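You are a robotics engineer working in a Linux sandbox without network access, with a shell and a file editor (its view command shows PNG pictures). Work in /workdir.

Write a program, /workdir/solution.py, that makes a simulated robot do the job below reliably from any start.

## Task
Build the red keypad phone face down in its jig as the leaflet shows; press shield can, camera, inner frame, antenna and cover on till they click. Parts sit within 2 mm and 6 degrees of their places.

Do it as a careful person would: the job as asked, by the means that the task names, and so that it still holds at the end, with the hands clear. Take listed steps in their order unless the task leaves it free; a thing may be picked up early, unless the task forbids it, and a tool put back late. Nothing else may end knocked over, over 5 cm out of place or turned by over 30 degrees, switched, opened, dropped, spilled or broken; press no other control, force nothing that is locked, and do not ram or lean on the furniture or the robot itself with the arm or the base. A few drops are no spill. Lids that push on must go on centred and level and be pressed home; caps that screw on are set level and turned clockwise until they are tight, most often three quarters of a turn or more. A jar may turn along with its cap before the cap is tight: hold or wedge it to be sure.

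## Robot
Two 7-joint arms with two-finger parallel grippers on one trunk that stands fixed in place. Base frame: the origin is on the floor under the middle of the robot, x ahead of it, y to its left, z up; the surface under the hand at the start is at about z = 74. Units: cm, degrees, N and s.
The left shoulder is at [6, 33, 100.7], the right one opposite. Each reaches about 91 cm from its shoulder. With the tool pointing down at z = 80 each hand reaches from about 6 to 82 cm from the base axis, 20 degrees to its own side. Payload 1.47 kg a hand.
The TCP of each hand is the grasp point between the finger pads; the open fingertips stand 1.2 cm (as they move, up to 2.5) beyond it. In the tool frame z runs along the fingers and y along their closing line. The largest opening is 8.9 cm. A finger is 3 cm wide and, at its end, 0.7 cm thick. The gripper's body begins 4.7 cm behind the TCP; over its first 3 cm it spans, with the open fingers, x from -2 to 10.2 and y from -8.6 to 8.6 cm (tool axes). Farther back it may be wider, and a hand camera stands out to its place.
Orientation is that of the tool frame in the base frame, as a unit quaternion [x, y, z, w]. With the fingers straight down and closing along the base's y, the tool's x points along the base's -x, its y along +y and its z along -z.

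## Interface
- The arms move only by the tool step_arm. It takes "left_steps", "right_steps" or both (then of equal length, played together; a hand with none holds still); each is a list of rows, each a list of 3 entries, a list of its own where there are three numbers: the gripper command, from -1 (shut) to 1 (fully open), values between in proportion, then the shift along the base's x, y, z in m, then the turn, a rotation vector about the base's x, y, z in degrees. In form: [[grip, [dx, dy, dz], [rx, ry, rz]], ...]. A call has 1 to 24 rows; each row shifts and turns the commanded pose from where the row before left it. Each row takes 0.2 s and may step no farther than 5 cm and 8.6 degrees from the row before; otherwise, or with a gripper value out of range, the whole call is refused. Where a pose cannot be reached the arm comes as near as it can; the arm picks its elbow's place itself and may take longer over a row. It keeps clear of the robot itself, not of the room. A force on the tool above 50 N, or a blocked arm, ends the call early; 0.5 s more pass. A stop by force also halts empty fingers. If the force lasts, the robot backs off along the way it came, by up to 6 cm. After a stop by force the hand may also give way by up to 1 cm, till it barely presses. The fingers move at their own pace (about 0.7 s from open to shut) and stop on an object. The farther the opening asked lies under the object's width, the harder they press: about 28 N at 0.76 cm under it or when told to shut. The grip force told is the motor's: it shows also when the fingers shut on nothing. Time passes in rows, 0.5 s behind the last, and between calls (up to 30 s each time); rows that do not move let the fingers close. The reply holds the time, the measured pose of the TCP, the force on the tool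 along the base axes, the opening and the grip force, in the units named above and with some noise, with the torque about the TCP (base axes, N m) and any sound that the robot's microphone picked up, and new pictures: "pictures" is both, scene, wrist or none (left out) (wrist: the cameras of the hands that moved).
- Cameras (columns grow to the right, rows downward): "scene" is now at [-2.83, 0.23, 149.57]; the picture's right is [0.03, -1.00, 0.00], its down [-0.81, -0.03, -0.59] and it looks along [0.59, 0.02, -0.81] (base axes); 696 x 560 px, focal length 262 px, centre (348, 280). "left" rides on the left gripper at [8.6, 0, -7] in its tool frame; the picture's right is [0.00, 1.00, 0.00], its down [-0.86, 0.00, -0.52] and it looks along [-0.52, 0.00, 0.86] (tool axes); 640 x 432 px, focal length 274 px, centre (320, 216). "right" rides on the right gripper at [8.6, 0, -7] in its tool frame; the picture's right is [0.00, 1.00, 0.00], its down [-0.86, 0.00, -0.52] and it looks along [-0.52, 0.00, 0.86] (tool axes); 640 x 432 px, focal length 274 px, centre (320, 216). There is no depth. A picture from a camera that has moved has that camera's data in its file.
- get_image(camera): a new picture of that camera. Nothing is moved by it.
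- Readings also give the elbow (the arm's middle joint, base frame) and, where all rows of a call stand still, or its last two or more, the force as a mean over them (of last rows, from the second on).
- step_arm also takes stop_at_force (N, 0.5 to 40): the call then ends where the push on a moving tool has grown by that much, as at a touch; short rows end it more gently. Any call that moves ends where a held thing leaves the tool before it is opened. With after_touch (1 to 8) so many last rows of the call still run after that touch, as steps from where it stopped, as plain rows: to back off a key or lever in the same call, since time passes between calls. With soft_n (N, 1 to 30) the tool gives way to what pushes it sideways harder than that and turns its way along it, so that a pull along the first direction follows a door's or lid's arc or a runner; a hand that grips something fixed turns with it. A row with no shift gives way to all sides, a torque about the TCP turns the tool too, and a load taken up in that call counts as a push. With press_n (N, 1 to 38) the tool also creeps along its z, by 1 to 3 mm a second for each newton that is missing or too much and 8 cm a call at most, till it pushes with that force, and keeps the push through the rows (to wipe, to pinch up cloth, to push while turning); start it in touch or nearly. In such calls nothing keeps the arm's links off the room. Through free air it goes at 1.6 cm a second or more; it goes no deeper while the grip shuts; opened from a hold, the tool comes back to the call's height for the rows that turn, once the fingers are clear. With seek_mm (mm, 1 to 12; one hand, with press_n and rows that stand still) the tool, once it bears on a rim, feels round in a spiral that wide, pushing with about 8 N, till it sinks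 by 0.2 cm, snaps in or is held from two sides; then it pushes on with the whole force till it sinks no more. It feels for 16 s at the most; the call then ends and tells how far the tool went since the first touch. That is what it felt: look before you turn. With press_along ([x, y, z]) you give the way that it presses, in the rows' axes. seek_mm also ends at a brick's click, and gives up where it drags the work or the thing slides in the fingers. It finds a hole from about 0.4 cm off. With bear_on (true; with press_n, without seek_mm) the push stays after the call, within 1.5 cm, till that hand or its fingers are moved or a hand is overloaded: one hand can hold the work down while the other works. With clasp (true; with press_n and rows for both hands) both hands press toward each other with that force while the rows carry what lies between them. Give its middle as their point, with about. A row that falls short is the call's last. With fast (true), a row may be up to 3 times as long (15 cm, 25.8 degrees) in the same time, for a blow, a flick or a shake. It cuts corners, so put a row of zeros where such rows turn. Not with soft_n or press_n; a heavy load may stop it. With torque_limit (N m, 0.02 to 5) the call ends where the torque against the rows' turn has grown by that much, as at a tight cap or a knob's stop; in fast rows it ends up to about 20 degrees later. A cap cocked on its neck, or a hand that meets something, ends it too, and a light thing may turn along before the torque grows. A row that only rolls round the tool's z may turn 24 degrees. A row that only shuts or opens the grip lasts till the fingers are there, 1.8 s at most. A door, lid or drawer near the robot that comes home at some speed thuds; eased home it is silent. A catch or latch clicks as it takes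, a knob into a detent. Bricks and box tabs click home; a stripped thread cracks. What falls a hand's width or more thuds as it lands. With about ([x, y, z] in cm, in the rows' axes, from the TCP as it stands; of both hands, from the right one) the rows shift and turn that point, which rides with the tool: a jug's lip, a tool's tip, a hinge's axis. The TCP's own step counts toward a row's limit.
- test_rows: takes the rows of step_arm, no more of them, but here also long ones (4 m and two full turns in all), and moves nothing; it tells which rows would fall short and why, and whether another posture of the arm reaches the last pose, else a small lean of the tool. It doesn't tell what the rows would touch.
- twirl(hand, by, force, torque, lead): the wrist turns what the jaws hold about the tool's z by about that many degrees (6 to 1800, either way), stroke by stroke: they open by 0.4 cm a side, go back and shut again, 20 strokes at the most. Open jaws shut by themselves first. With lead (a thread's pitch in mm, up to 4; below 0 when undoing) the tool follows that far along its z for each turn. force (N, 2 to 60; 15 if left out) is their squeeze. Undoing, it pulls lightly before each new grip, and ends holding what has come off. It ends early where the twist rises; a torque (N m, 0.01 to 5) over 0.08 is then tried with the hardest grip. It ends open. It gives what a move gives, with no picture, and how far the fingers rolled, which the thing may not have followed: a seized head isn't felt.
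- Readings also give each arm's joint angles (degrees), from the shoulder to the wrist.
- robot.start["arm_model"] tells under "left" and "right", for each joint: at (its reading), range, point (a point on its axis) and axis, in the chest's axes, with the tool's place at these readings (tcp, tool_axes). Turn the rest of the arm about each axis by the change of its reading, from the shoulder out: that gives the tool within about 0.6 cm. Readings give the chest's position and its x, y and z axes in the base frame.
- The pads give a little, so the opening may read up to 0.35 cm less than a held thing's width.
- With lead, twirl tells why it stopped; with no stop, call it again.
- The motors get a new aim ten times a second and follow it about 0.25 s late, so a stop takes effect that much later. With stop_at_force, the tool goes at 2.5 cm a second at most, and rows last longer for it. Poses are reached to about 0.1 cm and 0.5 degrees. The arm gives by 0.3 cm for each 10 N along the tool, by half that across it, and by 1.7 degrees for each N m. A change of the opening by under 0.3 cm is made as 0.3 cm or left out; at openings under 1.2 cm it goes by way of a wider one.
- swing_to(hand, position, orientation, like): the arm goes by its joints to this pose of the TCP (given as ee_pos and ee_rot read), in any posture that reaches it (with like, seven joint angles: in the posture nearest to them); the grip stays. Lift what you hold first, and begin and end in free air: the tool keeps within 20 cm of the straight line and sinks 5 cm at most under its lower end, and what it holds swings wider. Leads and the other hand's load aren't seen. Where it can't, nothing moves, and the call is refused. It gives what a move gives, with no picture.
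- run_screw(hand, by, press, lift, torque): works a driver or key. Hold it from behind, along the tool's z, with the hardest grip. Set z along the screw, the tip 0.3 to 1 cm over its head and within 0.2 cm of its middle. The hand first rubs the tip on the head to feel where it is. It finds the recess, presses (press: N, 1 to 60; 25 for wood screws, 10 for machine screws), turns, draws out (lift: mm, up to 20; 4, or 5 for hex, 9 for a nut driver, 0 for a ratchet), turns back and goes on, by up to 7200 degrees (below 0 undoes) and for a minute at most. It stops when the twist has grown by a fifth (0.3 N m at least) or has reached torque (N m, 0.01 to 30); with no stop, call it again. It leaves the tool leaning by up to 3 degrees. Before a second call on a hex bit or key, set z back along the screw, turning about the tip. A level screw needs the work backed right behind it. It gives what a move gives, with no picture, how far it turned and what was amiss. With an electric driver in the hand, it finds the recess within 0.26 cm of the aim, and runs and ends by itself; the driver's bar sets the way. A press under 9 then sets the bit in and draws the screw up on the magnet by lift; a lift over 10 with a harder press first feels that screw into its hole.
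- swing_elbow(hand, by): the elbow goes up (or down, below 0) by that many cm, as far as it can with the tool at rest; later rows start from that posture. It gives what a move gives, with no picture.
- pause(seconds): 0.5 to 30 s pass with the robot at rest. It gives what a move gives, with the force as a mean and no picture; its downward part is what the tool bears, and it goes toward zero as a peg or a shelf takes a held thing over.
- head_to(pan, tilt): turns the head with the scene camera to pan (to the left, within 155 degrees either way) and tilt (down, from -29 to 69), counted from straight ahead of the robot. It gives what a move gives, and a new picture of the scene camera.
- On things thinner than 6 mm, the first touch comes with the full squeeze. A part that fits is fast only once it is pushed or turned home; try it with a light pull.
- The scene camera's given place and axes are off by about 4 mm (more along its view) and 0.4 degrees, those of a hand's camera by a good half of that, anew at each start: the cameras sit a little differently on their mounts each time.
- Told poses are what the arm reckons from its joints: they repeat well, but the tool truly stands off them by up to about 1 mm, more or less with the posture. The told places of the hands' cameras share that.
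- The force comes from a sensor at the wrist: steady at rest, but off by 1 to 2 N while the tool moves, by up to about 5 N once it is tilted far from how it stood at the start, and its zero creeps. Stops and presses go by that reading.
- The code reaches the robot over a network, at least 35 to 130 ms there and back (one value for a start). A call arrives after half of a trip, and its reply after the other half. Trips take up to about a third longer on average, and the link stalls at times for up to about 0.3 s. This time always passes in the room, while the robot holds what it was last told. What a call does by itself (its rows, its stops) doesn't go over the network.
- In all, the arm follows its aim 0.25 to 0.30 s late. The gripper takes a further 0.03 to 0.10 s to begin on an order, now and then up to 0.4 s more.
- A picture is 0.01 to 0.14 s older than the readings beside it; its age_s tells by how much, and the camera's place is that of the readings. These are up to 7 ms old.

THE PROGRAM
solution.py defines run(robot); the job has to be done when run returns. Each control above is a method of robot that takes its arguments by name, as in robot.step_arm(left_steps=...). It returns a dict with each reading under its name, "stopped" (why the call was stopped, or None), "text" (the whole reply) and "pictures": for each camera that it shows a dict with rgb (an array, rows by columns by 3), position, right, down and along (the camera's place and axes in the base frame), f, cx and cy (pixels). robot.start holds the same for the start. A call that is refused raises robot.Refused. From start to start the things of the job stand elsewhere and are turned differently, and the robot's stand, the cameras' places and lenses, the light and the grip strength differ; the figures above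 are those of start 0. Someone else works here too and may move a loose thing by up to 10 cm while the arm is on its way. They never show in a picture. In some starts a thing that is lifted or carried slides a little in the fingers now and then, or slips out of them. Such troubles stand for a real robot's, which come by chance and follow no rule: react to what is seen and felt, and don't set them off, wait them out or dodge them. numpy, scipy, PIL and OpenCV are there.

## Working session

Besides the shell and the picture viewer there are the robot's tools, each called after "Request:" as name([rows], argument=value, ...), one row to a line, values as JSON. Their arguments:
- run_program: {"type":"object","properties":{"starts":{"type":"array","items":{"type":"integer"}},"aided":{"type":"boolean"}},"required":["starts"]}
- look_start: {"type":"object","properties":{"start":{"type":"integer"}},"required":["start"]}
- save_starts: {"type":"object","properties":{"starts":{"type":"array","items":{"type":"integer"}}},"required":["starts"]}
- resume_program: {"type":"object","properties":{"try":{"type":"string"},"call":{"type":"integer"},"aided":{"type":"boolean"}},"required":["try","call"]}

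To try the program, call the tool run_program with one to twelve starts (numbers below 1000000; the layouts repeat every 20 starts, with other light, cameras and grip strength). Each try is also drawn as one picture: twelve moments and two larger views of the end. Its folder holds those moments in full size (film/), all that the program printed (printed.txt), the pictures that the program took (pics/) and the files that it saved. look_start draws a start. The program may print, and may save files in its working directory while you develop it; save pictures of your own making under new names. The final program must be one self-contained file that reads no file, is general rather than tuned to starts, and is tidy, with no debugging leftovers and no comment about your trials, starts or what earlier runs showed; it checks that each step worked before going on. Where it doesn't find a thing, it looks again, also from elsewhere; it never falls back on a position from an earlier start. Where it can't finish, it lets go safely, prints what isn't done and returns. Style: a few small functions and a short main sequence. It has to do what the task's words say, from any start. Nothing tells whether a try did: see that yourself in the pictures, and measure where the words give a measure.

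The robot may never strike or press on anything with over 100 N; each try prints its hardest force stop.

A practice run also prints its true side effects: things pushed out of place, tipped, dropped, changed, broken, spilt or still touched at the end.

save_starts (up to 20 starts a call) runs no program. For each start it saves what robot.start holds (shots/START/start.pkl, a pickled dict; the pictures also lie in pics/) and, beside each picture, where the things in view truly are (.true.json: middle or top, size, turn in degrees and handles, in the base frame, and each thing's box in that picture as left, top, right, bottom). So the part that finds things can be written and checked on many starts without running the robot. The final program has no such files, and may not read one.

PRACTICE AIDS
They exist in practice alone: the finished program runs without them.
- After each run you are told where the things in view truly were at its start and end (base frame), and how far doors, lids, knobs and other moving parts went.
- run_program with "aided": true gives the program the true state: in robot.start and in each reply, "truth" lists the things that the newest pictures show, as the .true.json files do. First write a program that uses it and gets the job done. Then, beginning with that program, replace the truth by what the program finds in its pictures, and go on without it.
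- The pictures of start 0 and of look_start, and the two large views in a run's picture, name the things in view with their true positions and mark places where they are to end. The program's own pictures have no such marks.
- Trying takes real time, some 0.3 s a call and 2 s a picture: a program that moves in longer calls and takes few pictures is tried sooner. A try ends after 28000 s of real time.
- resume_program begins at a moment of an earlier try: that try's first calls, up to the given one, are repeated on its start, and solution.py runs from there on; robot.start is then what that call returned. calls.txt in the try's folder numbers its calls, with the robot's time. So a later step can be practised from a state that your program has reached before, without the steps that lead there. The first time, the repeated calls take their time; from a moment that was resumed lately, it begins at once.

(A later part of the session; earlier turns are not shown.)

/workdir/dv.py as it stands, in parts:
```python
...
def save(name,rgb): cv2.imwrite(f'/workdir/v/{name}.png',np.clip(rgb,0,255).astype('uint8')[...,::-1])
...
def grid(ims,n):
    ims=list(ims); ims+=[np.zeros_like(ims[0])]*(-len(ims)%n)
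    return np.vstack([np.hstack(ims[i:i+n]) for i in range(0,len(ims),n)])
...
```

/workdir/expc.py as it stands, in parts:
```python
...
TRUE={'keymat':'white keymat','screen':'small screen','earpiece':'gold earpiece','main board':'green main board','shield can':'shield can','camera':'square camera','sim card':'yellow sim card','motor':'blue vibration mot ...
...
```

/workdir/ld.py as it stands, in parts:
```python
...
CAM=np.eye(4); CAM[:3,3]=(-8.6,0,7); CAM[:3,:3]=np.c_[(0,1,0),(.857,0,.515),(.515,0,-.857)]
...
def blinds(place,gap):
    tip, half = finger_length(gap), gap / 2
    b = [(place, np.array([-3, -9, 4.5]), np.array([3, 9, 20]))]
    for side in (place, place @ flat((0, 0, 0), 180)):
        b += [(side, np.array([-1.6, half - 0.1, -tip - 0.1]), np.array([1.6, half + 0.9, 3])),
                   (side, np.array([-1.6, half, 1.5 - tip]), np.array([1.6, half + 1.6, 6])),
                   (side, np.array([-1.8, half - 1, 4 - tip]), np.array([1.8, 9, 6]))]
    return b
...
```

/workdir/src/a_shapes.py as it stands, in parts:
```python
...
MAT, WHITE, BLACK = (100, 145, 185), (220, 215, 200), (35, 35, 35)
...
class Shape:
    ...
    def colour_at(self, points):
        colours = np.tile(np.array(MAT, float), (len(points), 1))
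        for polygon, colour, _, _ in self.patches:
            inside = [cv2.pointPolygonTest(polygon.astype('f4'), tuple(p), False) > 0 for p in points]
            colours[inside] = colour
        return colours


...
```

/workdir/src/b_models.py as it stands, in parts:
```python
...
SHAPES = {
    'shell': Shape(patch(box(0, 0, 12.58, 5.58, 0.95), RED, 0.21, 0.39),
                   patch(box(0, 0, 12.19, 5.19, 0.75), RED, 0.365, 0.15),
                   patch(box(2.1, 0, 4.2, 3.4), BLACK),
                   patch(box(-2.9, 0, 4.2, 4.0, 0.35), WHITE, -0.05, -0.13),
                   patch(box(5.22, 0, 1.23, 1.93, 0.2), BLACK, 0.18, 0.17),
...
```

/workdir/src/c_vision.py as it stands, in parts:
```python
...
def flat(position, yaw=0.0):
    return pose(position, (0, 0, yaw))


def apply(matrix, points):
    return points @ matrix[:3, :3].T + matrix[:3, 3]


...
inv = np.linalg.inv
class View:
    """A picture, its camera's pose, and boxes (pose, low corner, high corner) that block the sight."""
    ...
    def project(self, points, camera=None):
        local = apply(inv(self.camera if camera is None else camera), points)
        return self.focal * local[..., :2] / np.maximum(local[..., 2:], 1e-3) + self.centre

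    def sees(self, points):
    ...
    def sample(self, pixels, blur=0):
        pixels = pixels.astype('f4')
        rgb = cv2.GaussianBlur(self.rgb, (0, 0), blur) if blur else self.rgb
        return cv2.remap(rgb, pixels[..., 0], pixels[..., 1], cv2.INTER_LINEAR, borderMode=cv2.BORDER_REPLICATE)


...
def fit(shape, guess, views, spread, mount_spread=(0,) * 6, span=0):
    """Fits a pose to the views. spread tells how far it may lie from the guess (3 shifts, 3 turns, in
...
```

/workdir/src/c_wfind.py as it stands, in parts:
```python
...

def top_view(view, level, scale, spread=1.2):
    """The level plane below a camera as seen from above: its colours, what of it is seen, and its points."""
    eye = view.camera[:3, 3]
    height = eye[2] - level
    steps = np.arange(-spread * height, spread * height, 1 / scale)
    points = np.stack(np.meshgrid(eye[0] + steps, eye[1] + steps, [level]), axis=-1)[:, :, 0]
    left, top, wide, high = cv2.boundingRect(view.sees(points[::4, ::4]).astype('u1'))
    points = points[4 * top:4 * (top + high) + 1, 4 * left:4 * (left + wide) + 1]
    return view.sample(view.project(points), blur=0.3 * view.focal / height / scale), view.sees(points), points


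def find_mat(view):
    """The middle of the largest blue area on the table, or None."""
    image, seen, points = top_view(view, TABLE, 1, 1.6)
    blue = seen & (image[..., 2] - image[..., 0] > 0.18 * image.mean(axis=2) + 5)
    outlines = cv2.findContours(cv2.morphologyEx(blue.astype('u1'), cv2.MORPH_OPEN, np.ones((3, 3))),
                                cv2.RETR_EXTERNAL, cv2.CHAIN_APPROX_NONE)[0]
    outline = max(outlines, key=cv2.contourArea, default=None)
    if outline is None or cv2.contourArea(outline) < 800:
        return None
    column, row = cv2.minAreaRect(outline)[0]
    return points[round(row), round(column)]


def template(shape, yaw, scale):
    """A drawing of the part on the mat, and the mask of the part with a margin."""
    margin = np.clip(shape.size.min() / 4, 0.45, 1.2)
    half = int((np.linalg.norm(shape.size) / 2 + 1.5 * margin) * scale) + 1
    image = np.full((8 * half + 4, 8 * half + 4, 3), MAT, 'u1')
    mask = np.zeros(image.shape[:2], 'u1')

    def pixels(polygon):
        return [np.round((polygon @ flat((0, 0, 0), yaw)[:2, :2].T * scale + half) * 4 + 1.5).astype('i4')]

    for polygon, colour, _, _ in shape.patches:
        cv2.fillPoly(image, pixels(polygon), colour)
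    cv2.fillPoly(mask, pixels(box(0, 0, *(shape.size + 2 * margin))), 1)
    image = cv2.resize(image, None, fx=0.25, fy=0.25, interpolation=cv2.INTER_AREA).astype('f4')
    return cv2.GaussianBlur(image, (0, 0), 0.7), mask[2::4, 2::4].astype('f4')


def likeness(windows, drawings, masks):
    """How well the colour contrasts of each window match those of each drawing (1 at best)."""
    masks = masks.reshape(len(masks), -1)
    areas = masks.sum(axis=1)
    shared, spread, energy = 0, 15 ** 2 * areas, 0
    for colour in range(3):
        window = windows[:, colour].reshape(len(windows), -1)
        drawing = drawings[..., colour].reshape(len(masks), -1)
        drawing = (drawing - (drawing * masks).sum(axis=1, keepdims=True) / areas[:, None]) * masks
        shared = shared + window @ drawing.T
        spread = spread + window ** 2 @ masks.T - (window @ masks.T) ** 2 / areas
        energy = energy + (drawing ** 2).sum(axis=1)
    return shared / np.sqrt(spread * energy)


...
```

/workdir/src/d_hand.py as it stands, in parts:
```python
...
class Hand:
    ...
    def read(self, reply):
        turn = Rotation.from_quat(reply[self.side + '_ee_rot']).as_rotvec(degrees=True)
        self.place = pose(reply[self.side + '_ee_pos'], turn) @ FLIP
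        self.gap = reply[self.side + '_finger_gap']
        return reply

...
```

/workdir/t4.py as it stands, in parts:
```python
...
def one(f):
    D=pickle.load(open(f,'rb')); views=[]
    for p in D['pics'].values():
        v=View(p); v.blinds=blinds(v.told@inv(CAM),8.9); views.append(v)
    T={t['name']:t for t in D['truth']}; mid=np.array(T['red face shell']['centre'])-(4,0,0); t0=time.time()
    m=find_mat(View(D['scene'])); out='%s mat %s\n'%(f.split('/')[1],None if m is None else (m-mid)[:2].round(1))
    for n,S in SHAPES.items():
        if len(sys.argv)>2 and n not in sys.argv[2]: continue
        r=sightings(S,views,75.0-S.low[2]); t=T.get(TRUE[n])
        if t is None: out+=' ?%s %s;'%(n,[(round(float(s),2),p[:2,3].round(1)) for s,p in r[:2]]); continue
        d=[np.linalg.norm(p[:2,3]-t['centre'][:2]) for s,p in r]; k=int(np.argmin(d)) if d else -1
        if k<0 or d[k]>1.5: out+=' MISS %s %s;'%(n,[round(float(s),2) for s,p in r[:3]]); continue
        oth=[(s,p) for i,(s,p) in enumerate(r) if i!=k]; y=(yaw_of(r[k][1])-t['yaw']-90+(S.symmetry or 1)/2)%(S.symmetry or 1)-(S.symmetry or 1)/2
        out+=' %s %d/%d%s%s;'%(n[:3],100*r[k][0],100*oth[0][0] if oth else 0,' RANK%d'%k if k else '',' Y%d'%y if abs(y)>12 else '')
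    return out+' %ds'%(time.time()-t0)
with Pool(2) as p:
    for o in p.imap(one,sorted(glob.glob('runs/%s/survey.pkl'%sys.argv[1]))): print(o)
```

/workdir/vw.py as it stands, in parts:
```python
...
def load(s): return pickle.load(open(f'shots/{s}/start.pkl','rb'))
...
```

```bash
cd /workdir && cat > t7.py <<'EOF'
exec(open('ld.py').read()); exec(open('expc.py').read().split('# name')[0])
acc={n:[] for n in SHAPES}; cols={n:[] for n in SHAPES}
for f in sorted(glob.glob('runs/01[13]*/survey.pkl')):
    D=pickle.load(open(f,'rb')); T={t['name']:t for t in D['truth']}
    for p in D['pics'].values():
        v=View(p); v.blinds=blinds(v.told@inv(CAM),8.9)
        im,seen,pts=top_view(v,74.6,2); blue=seen&(im[...,2]-im[...,0]>.18*im.mean(2)+5); mat=np.median(im[blue],0)
        for n,S in SHAPES.items():
            t=T.get(TRUE[n])
            if t is None or t['tilt']>2: continue
            P=flat((*t['centre'][:2],t['foot_top_z'][0]-S.low[2]+(.2 if n=='shell' else 0)),t['yaw']+90)
            if not v.sees(apply(P,S.points)).all() or np.linalg.norm((P-v.camera)[:2,3])>26: continue
            P,q,_=fit(S,P,[v],(.4,.4,0,0,0,1),span=4)
            h=S.size.max()/2+1; g=np.linspace(h,-h,110); q=np.stack(np.meshgrid(g,g,[0.],indexing='ij'),-1)[:,:,0]
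            c=v.sample(v.project(apply(P,q)))*np.array(MAT)/mat; acc[n].append(c)
            ins=(np.abs(q[...,:2])<S.size/2*.9).all(-1); cols[n].append(c[ins].mean(0))
rows=[]
for n,S in SHAPES.items():
    a=np.array(acc[n]); h=S.size.max()/2+1; g=np.linspace(h,-h,110); q=np.stack(np.meshgrid(g,g,indexing='ij'),-1).reshape(-1,2)
    d=S.colour_at(q).reshape(110,110,3); ins=(np.abs(q)<S.size/2*.9).all(-1).reshape(110,110)
    c=np.array(cols[n]); o=np.argsort(c.sum(1))
    print(n,len(a),'model',d[ins].mean(0).round(),'median',np.median(c,0).round(),'lo',c[o[0]].round(),'hi',c[o[-1]].round())
    rows.append(np.vstack([d,np.median(a,0),a[o[0]],a[o[len(o)//4]],a[o[3*len(o)//4]],a[o[-1]]]))
save('a',np.hstack(rows))
EOF
python t7.py
```

```text
shell 36 model [152.  89.  84.] median [122.  84.  84.] lo [93. 62. 62.] hi [155. 121. 122.]
keymat 18 model [203. 198. 185.] median [203. 209. 211.] lo [161. 166. 163.] hi [239. 239. 234.]
screen 18 model [181. 163. 149.] median [164. 161. 153.] lo [148. 145. 140.] hi [185. 182. 172.]
earpiece 36 model [128. 109.  54.] median [125. 114.  70.] lo [81. 73. 45.] hi [150. 140.  87.]
main board 36 model [ 55. 100.  53.] median [ 83. 119.  97.] lo [58. 94. 65.] hi [147. 164. 153.]
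shield can 36 model [166. 166. 166.] median [181. 191. 201.] lo [163. 171. 178.] hi [221. 230. 239.]
camera 21 model [35. 35. 35.] median [36. 42. 50.] lo [24. 32. 42.] hi [61. 69. 81.]
sim card 19 model [187. 157.  43.] median [163. 148.  43.] lo [147. 131.  39.] hi [168. 163.  59.]
motor 36 model [128. 144. 184.] median [112. 132. 167.] lo [ 92. 110. 141.] hi [138. 163. 207.]
inner frame 34 model [101. 105. 109.] median [ 99. 106. 113.] lo [84. 89. 95.] hi [130. 136. 141.]
antenna 36 model [228. 153.  73.] median [177. 136.  89.] lo [146. 103.  62.] hi [196. 164. 117.]
loudspeaker 36 model [100. 105. 109.] median [126. 136. 144.] lo [ 86.  94. 101.] hi [156. 172. 186.]
battery 18 model [221. 201. 175.] median [192. 184. 171.] lo [155. 154. 148.] hi [214. 199. 184.]
cover 16 model [169.  40.  38.] median [172.  65.  64.] lo [155.  49.  46.] hi [202.  95.  95.]
```

View /workdir/v/a.png

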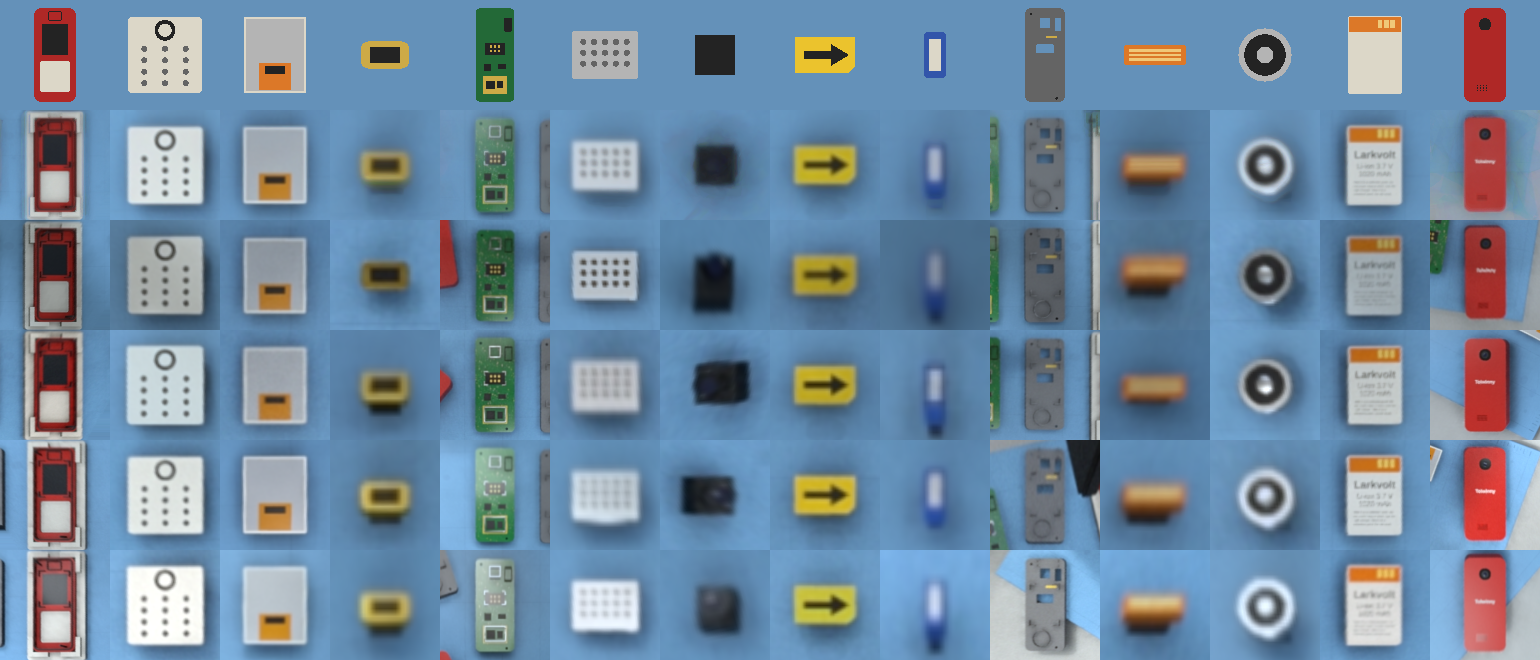

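```bash
cd /workdir && python - <<'EOF'
s=open('src/c_wfind.py').read()
a=s.index('def likeness')
s=s[:a]+'''def off_mat(image):
    """How colours differ from the mat's, with brightness counting for less than hue."""
    change = image - np.array(MAT, 'f4')
    return change - LUM * change.mean(axis=-1, keepdims=True)

LUM = 0.5
def likeness(windows, drawings, masks):
    """How well each window matches each drawing, in colour and in pattern (1 at best)."""
    masks = masks.reshape(len(masks), -1)
    areas = masks.sum(axis=1)
    windows = np.moveaxis(windows, 1, 0).reshape(3, len(windows), -1)
    drawings = np.moveaxis(drawings, 3, 0).reshape(3, len(masks), -1) * masks
    shared = (windows @ drawings.transpose(0, 2, 1)).sum(axis=0)
    seen, drawn = (windows ** 2).sum(axis=0) @ masks.T, (drawings ** 2).sum(axis=(0, 2))
    seen_sum, drawn_sum = windows @ masks.T, drawings.sum(axis=2)[:, None]
    pattern = (shared - (seen_sum * drawn_sum).sum(axis=0) / areas) / np.sqrt(
        (seen - (seen_sum ** 2).sum(axis=0) / areas + 10 ** 2 * areas) * (drawn - (drawn_sum ** 2).sum(axis=0) / areas))
    return MIX * pattern + (1 - MIX) * 2 * shared / (seen + drawn)

MIX = 0.5
def sightings(shape, views, level):
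    """Scores and level poses of what looks like the part with its top near that level, the best first."""
    scale = np.clip(16 / shape.size.max(), 2.5, 7)
    yaws = np.arange(0, shape.symmetry or 1, 5 if shape.size.max() > 8 else 10)
    drawings, masks = map(np.array, zip(*(template(shape, yaw, scale) for yaw in yaws)))
    drawings, half, found = off_mat(drawings), masks.shape[1] // 2, []
    core = (masks.mean(axis=0) ** 4)[..., None]
    for view in views:
        image, seen, points = top_view(view, level, scale)
        blue = blueness(image)
        mat = np.median(image[seen & (blue >= 0.7 * np.percentile(blue[seen], 90))], axis=0)
        image = np.pad(off_mat(image * np.array(MAT, 'f4') / mat) * seen[..., None], ((half, half), (half, half), (0, 0)))
        blurred = drawings.mean(axis=0)
        rough = cv2.matchTemplate(image, blurred * core, cv2.TM_CCORR) / (
            cv2.matchTemplate((image ** 2).sum(axis=2), core, cv2.TM_CCORR) + (blurred ** 2 * core).sum())
        spots = np.unravel_index(np.argsort(-rough * seen, axis=None)[:1000], seen.shape)
        scores = likeness(sliding_window_view(image, masks.shape[1:], axis=(0, 1))[spots], drawings, masks)
        found += zip(scores.max(axis=1), points[spots], yaws[scores.argmax(axis=1)])
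    distinct = []
    for score, point, yaw in sorted(found, key=lambda sighting: -sighting[0]):
        if score > 0.4 and all(np.linalg.norm(point - other[:3, 3]) > 1.5 for _, other in distinct):
            distinct.append((score, flat(point, yaw)))
    return distinct
'''
s=s.replace('''def find_mat(view):''','''def blueness(image):
    return (image[..., 2] - image[..., 0]) / (image.mean(axis=-1) + 20)


def find_mat(view):''').replace("blue = seen & (image[..., 2] - image[..., 0] > 0.18 * image.mean(axis=2) + 5)","blue = seen & (blueness(image) > 0.19)")
open('src/c_wfind.py','w').write(s)
s=open('t4.py').read()
s=s.replace("r=sightings(S,views,75.0-S.low[2]);","r=sightings(S,views,75.0-S.low[2]); r=[(s,p) for s,p in r if not any(k!=n and TRUE[k] in T and (np.abs(apply(inv(flat((*T[TRUE[k]]['centre'][:2],0),T[TRUE[k]]['yaw']+90)),p[:3,3])[:2])<SHAPES[k].size/2+.3).all() for k in SHAPES)] if EX else r;").replace("def one","import os\nEX=int(os.environ.get('EX',0)); MIX=float(os.environ.get('MIX',.5)); LUM=float(os.environ.get('LUM',.5))\ndef one")
open('t4.py','w').write(s)
EOF
export OPENBLAS_NUM_THREADS=1; time timeout 500 python -u t4.py '01[13]*' | paste - - | sed 's/_start/ /; s/\t//'
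```

```text
011 1 mat [ 1.3 -0.3] she 82/74; key 83/69; MISS screen [0.58, 0.57, 0.57]; ear 93/56; mai 76/73; MISS shield can [0.73, 0.7, 0.65]; cam 88/79; sim 95/70; mot 61/41; inn 89/73; ant 83/77; lou 77/74; MISS battery [0.62, 0.62, 0.61]; cov 84/73; 11s
011 10 mat [0.7 0.3] she 85/78; key 82/68; MISS screen [0.58, 0.58, 0.58]; ear 89/60; mai 83/73; shi 69/71 RANK2; cam 95/80; sim 95/70; mot 68/45; inn 87/72; ant 74/75 RANK1; lou 83/76; MISS battery [0.63, 0.62, 0.59]; cov 93/80; 11s
011 12 mat [0.8 0.2] she 83/71; key 89/68; MISS screen [0.6, 0.59, 0.59]; ear 91/63; mai 90/73; shi 81/72; cam 95/71; sim 96/69; mot 58/46; inn 90/76; ant 80/76; lou 79/73; MISS battery [0.66, 0.6, 0.59]; cov 91/80; 9s
011 13 mat [1.4 0.5] she 83/74; key 87/71; MISS screen [0.59, 0.55, 0.55]; ear 91/55; mai 86/74; shi 81/69; cam 79/72; sim 95/70; mot 59/44; inn 89/74; ant 87/76; lou 74/72; MISS battery [0.65, 0.63, 0.61]; cov 94/78; 9s
011 18 mat [-0.4  0.2] she 84/75; key 89/68; MISS screen [0.6, 0.6, 0.59]; ear 94/59; mai 89/76; shi 79/69; cam 91/72; sim 95/72; mot 66/44; inn 89/74; ant 88/74; lou 83/77; MISS battery [0.66, 0.65, 0.62]; cov 93/84; 8s
011 2 mat [-0.4 -0. ] she 83/73; key 85/68; MISS screen [0.59, 0.58, 0.58]; ear 90/60; mai 90/75; MISS shield can [0.71, 0.66, 0.66]; cam 80/90 RANK1; sim 96/69; mot 53/47; inn 89/82; ant 84/76; lou 81/79; MISS battery [0.63, 0.63, 0.61]; cov 93/80; 9s
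013 0 mat [0.8 0.2] she 81/74; key 81/66; MISS screen [0.59, 0.59, 0.57]; ear 88/55; mai 84/76 Y-180; MISS shield can [0.66, 0.65, 0.65]; cam 70/76 RANK1 Y23; sim 93/71; mot 63/50; inn 86/77; ant 80/78; lou 81/77; MISS battery [0.61, 0.58, 0.56]; cov 88/83; 11s
013 11 mat [-0.2  0.2] she 79/72; key 72/67; MISS screen [0.58, 0.58, 0.57]; ear 88/71; mai 83/73; shi 61/70 RANK7; cam 90/74; sim 91/70; mot 56/0; inn 84/73; ant 83/77; lou 77/77; MISS battery [0.61, 0.61, 0.59]; cov 85/75; 10s
013 14 mat [-0.2  0.2] she 84/78; key 88/69; MISS screen [0.59, 0.58, 0.56]; ear 92/59; mai 89/72; MISS shield can [0.73, 0.72, 0.65]; cam 73/75 RANK1 Y28; sim 95/70; mot 52/45; inn 90/77; ant 82/76; lou 74/76 RANK1; MISS battery [0.66, 0.61, 0.6]; cov 94/84; 10s
013 16 mat [-0.2 -0.8] she 84/73; key 85/63; MISS screen [0.56, 0.55, 0.55]; ear 92/56; mai 83/75; MISS shield can [0.67, 0.66, 0.63]; MISS camera [0.73, 0.73, 0.67]; sim 96/70; mot 58/52; inn 88/73; ant 86/77; lou 83/71; MISS battery [0.62, 0.58, 0.58]; cov 92/75; 11s
013 17 mat [-0.2  0.2] she 85/76; key 84/69; scr 93/78; ear 90/56; mai 69/72 RANK1 Y-180; shi 69/64; cam 91/74; sim 95/70; mot 67/40; inn 90/73; ant 82/78; lou 68/75 RANK2; MISS battery [0.66, 0.64, 0.62]; cov 90/80; 11s
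013 3 mat [0.8 0.2] she 82/75; key 88/72; MISS screen [0.61, 0.59, 0.59]; ear 92/56; mai 90/73; shi 80/72; cam 93/68; sim 95/70; mot 57/52; inn 87/75; ant 83/76; lou 80/75; MISS battery [0.67, 0.64, 0.64]; cov 76/91 RANK2 Y177; 12s
013 4 mat [1.8 1.2] she 84/72; key 87/69; MISS screen [0.6, 0.58, 0.58]; ear 90/67; mai 82/75; shi 78/69; cam 93/76; sim 96/69; mot 68/51; inn 69/73 RANK3 Y-179; ant 84/75; lou 88/75; MISS battery [0.65, 0.63, 0.62]; cov 93/76; 13s
013 5 mat [0.8 0.2] she 84/72; key 86/71; MISS screen [0.62, 0.59, 0.59]; ear 88/56; mai 90/74; MISS shield can [0.72, 0.68, 0.67]; cam 88/90 RANK1; sim 95/69; mot 68/47; inn 89/76; ant 85/76; lou 84/75; MISS battery [0.65, 0.65, 0.64]; cov 90/76; 12s
013 6 mat [1.8 0.2] she 83/73; key 84/68; MISS screen [0.59, 0.56, 0.55]; ear 88/55; mai 83/73; shi 74/72; cam 82/70; sim 95/74; mot 60/46; inn 87/78; ant 83/76; lou 85/71; MISS battery [0.64, 0.63, 0.58]; cov 90/75; 11s
013 7 mat [0.8 0.2] she 85/76; key 87/71; scr 89/59; ear 94/59; mai 89/73; shi 81/72; cam 80/71 Y15; sim 95/70; mot 59/48; inn 89/79; ant 85/76; lou 86/71; bat 92/66; cov 93/79; 11s
013 8 mat [0.8 0.2] she 85/77; key 88/68; MISS screen [0.59, 0.58, 0.58]; ear 93/54; mai 90/75; MISS shield can [0.73, 0.71, 0.68]; cam 84/82 Y32; sim 94/70; mot 55/44; inn 91/76; ant 80/90 RANK1; lou 80/74; MISS battery [0.66, 0.65, 0.64]; cov 94/91; 11s
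013 9 mat [-0.2 -0.7] she 83/73; key 86/72; scr 93/74; ear 91/66; mai 85/73; MISS shield can [0.66, 0.65, 0.65]; cam 88/66; sim 95/69; mot 58/46; MISS inner frame [0.74, 0.66, 0.65]; ant 85/77; lou 85/74; MISS battery [0.65, 0.64, 0.62]; cov 94/76; 11s
real	1m42.444s
user	3m14.998s
sys	0m4.241s
```

```bash
cd /workdir && cat > t5.py <<'EOF'
exec(open('ld.py').read())
import sys
ims=[]
for st,k in eval(sys.argv[1]):
    D=pickle.load(open(glob.glob(f'runs/01[13]_start{st}/survey.pkl')[0],'rb')); ims.append(list(D['pics'].values())[k]['rgb'][::-1,::-1])
save('a',grid(ims,3))
EOF
python t5.py "[(9,0),(9,1),(4,1),(16,2),(16,3),(0,3),(3,0),(3,1),(14,3)]"
```

```text
(no output)
```

View /workdir/v/a.png

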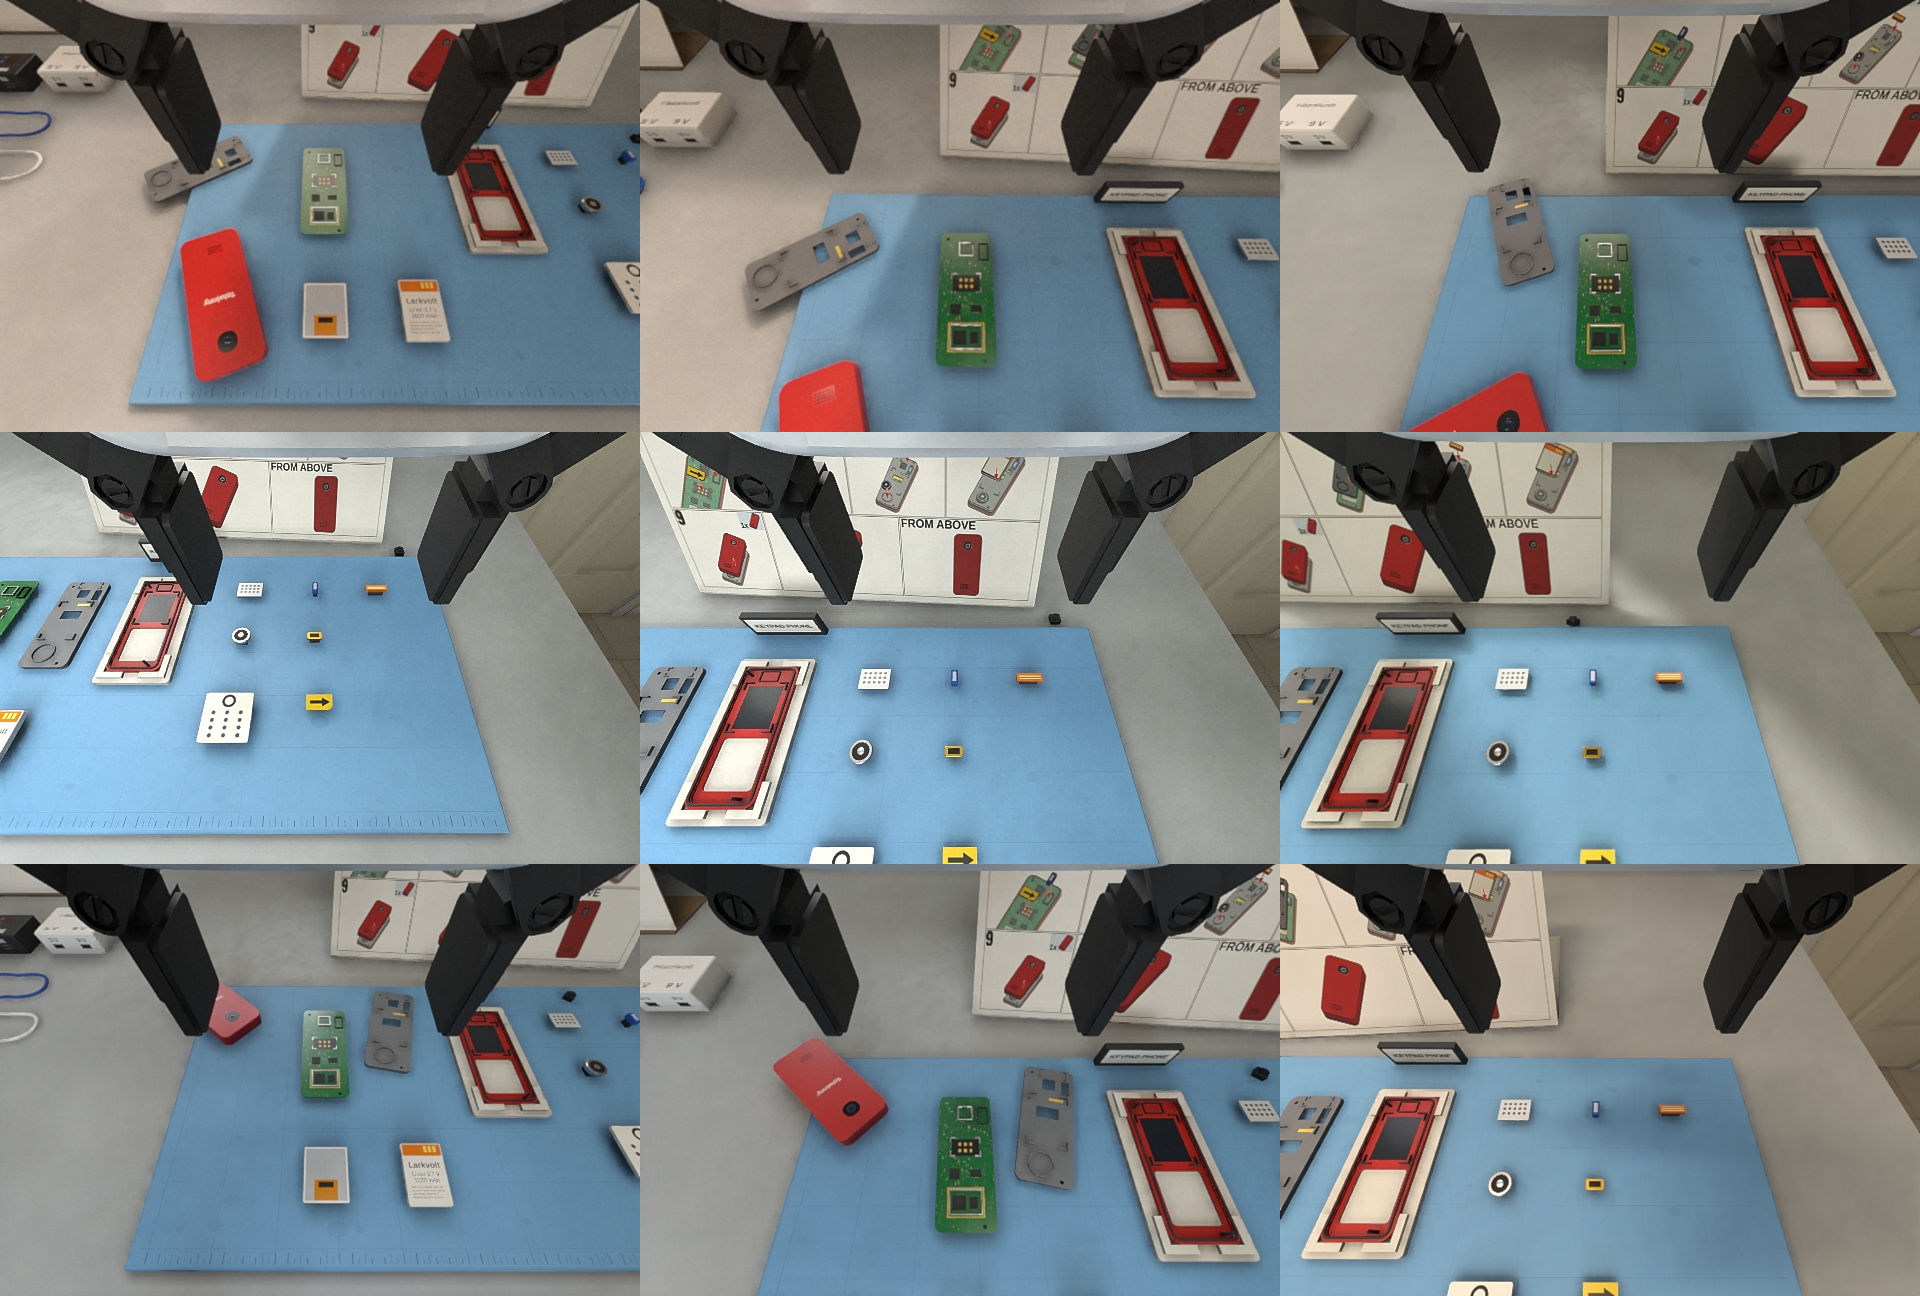

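```bash
cd /workdir && python - <<'EOF'
s=open('src/c_wfind.py').read()
a=s.index('def template')
s=s[:a]+'''LUM, SIG, SOFT = 0.5, 100, 8
def layers_of(image):
    """Per pixel: the colour (brightness counts for less than hue), its square, and the direction of an edge."""
    colour = (image - LUM * image.mean(axis=2, keepdims=True)) / SIG
    dx, dy = (cv2.Sobel(image, -1, *order, scale=1 / 8) for order in ((1, 0), (0, 1)))
    xx, yy, xy = ((one * other).sum(axis=2, keepdims=True) for one, other in ((dx, dx), (dy, dy), (dx, dy)))
    return np.dstack([colour, (colour ** 2).sum(axis=2), np.dstack([xx - yy, 2 * xy]) / (xx + yy + SOFT ** 2)])


def template(shape, yaw, scale):
    """Weights for the layers, and a constant: summed up they give 1 for a perfect likeness of the part."""
    half = int(np.linalg.norm(shape.size) / 2 * scale) + 3
    image = np.full((8 * half + 4, 8 * half + 4, 4), (*MAT, 0), 'u1')
    for polygon, colour, _, _ in shape.patches:
        corners = (polygon @ flat((0, 0, 0), yaw)[:2, :2].T * scale + half) * 4 + 1.5
        cv2.fillPoly(image, [np.round(corners).astype('i4')], (*colour, 255))
    image = cv2.GaussianBlur(cv2.resize(image, None, fx=0.25, fy=0.25, interpolation=cv2.INTER_AREA).astype('f4'), (0, 0), 0.7)
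    layers = layers_of(image[..., :3].copy())
    body = image[..., 3:] ** 2 / (image[..., 3] ** 2).sum()
    edges = layers[..., 4:] / (layers[..., 4:] ** 2).sum()
    return np.dstack([2 * layers[..., :3] * body, -body, edges]), -(layers[..., 3:4] * body).sum()


def sightings(shape, views, level):
    """Scores and level poses of what looks like the part with its top near that level, the best first."""
    scale = np.clip(18 / shape.size.max(), 3, 7)
    yaws = np.arange(0, shape.symmetry or 1, 5 if shape.size.max() > 8 else 10)
    weights, constants = map(np.array, zip(*(template(shape, yaw, scale) for yaw in yaws)))
    half, found = weights.shape[1] // 2, []
    for view in views:
        image, seen, points = top_view(view, level, scale)
        blue = blueness(image)
        mat = np.median(image[seen & (blue >= 0.7 * np.percentile(blue[seen], 90))], axis=0)
        layers = layers_of(np.where(seen[..., None], image / mat, 1) * np.array(MAT, 'f4'))
        layers = np.pad(layers, ((half, half), (half, half), (0, 0)), 'edge')
        rough = np.max([sum(cv2.matchTemplate(layers[..., k:k + 3], mean[..., k:k + 3], cv2.TM_CCORR) for k in (0, 3))
                        for mean in (weights[yaws % 180 // 45 == sector].mean(axis=0) for sector in set(yaws % 180 // 45))], axis=0)
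        spots = np.unravel_index(np.argsort(np.where(seen, -rough, np.inf), axis=None)[:600], seen.shape)
        windows = sliding_window_view(layers, weights.shape[1:])[spots].reshape(len(spots[0]), -1)
        scores = windows @ weights.reshape(len(yaws), -1).T + constants
        found += zip(scores.max(axis=1), points[spots], yaws[scores.argmax(axis=1)])
    distinct = []
    for score, point, yaw in sorted(found, key=lambda sighting: -sighting[0]):
        if score > 0.0 and all(np.linalg.norm(point - other[:3, 3]) > 1.5 for _, other in distinct):
            distinct.append((score, flat(point, yaw)))
    return distinct[:8]
'''
s=s.replace("spread=1.2","spread=1.3")
open('src/c_wfind.py','w').write(s)
s=open('t4.py').read()
s=s.replace("MIX=float(os.environ.get('MIX',.5));","SIG=float(os.environ.get('SIG',100)); SOFT=float(os.environ.get('SOFT',8));")
s=s.replace("out+=' %s %d/%d%s%s;'%(n[:3],100*r[k][0],100*oth[0][0] if oth else 0,' RANK%d'%k if k else '',' Y%d'%y if abs(y)>12 else '')","res[n]=(r[k][0],oth[0][0] if oth else 0); out+=' %s %d/%d%s%s;'%(n[:3],100*r[k][0],100*oth[0][0] if oth else 0,' RANK%d'%k if k else '',' Y%d'%y if abs(y)>12 else '') if k or abs(y)>12 else ''")
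s=s.replace("    return out+' %ds'%(time.time()-t0)","    return out.replace('\\n',' ')+' %ds'%(time.time()-t0),res").replace("views=[]","views=[]; res={}")
s=s.replace("    for o in p.imap(one,sorted(glob.glob('runs/%s/survey.pkl'%sys.argv[1]))): print(o)","""    R=[]
    for o,res in p.imap(one,sorted(glob.glob('runs/%s/survey.pkl'%sys.argv[1]))): print(o); R.append(res)
    for n in SHAPES:
        a=np.array([r[n] for r in R if n in r])
        if len(a): print('%-12s true min %.2f med %.2f | other med %.2f max %.2f'%(n,a[:,0].min(),np.median(a[:,0]),np.median(a[:,1]),a[:,1].max()))""")
open('t4.py','w').write(s)
EOF
export OPENBLAS_NUM_THREADS=1; time timeout 550 python -u t4.py '01[13]*'
```

```text
011_start1 mat [ 1.3 -0.3]  11s
011_start10 mat [0.7 0.3]  11s
011_start12 mat [0.8 0.2]  11s
011_start13 mat [1.4 0.5]  cam 69/76 RANK3; 10s
011_start18 mat [-0.4  0.2]  cam 75/78 RANK2; 11s
011_start2 mat [-0.4 -0. ]  cam 61/78 RANK5; 10s
013_start0 mat [0.8 0.2]  cam 59/73 RANK4; 9s
013_start11 mat [-0.2  0.2]  10s
013_start14 mat [-0.2  0.2]  MISS camera [0.79, 0.75, 0.67]; 9s
013_start16 mat [-0.2 -0.8]  cam 67/77 RANK3; 9s
013_start17 mat [-0.2  0.2]  10s
013_start3 mat [0.8 0.2]  9s
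013_start4 mat [1.8 1.2]  12s
013_start5 mat [0.8 0.2]  cam 68/75 RANK5; 11s
013_start6 mat [1.8 0.2]  cam 68/76 RANK4; 11s
013_start7 mat [0.8 0.2]  cam 50/77 RANK5 Y15; 10s
013_start8 mat [0.8 0.2]  cam 62/76 RANK4; inn 44/74 RANK2; 11s
013_start9 mat [-0.2 -0.7]  cam 70/75 RANK1; 11s
shell        true min 0.56 med 0.73 | other med 0.04 max 0.45
keymat       true min 0.64 med 0.76 | other med 0.28 max 0.35
screen       true min 0.75 med 0.85 | other med 0.35 max 0.39
earpiece     true min 0.75 med 0.84 | other med 0.47 max 0.56
main board   true min 0.35 med 0.65 | other med 0.22 max 0.25
shield can   true min 0.74 med 0.87 | other med 0.45 max 0.59
camera       true min 0.50 med 0.71 | other med 0.78 max 0.80
sim card     true min 0.68 med 0.83 | other med 0.00 max 0.02
motor        true min 0.54 med 0.65 | other med 0.35 max 0.45
inner frame  true min 0.44 med 0.76 | other med 0.58 max 0.76
antenna      true min 0.60 med 0.72 | other med 0.53 max 0.58
loudspeaker  true min 0.75 med 0.83 | other med 0.44 max 0.56
battery      true min 0.69 med 0.85 | other med 0.67 max 0.70
cover        true min 0.50 med 0.71 | other med 0.13 max 0.39
real	1m38.255s
user	3m7.760s
sys	0m1.910s
```

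```bash
cd /workdir && python - <<'EOF'
s=open('src/c_wfind.py').read()
s=s.replace("    half = int(np.linalg.norm(shape.size) / 2 * scale) + 3","    half = int(np.linalg.norm(shape.size) / 2 * scale) + 7")
s=s.replace("    body = image[..., 3:] ** 2 / (image[..., 3] ** 2).sum()\n","""    body = image[..., 3] ** 2
    margin = (cv2.dilate(body, np.ones((11, 11))) > 1000) & (cv2.dilate(body, np.ones((3, 3))) < 1000)
    body = (body / body.sum() + MARG * margin / margin.sum()).astype('f4')[..., None]
""").replace("LUM, SIG, SOFT = 0.5, 100, 8","LUM, SIG, SOFT, MARG = 0.5, 100, 8, 0.4")
open('src/c_wfind.py','w').write(s)
s=open('t4.py').read()
s=s.replace("SIG=float","MARG=float(os.environ.get('MARG',.4)); SIG=float").replace("' RANK%d'%k if k","' RANK%d@%s'%(k,(r[0][1][:2,3]-mid[:2]).round()) if k")
open('t4.py','w').write(s)
EOF
export OPENBLAS_NUM_THREADS=1; time timeout 550 python -u t4.py '01[13]*' 'camera inner frame cover main board'; python t5.py "[(8,0),(8,1),(14,2)]"
```

```text
011_start1 mat [ 1.3 -0.3]  2s
011_start10 mat [0.7 0.3]  2s
011_start12 mat [0.8 0.2]  2s
011_start13 mat [1.4 0.5]  cam 62/66 RANK1@[  2. -11.]; 2s
011_start18 mat [-0.4  0.2]  2s
011_start2 mat [-0.4 -0. ]  cam 61/71 RANK2@[-11.  -4.]; 2s
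013_start0 mat [0.8 0.2]  cam 44/69 RANK3@[  2. -11.]; 2s
013_start11 mat [-0.2  0.2]  3s
013_start14 mat [-0.2  0.2]  MISS camera [0.71, 0.61, 0.46]; 3s
013_start16 mat [-0.2 -0.8]  MISS camera [0.69, 0.63, 0.56]; 3s
013_start17 mat [-0.2  0.2]  2s
013_start3 mat [0.8 0.2]  2s
013_start4 mat [1.8 1.2]  2s
013_start5 mat [0.8 0.2]  cam 68/71 RANK1@[-12.  -1.]; 2s
013_start6 mat [1.8 0.2]  cam 63/67 RANK1@[  2. -10.]; 2s
013_start7 mat [0.8 0.2]  cam 42/64 RANK2@[  2. -11.] Y15; 2s
013_start8 mat [0.8 0.2]  cam 56/68 RANK2@[  2. -10.]; inn 42/74 RANK2@[ 4. 11.]; 2s
013_start9 mat [-0.2 -0.7]  inn 52/55 RANK1@[ 4. 18.]; 2s
main board   true min 0.34 med 0.64 | other med 0.21 max 0.25
camera       true min 0.43 med 0.71 | other med 0.68 max 0.74
inner frame  true min 0.43 med 0.75 | other med 0.57 max 0.75
cover        true min 0.42 med 0.65 | other med 0.02 max 0.34
real	0m26.987s
user	0m46.642s
sys	0m3.225s
```

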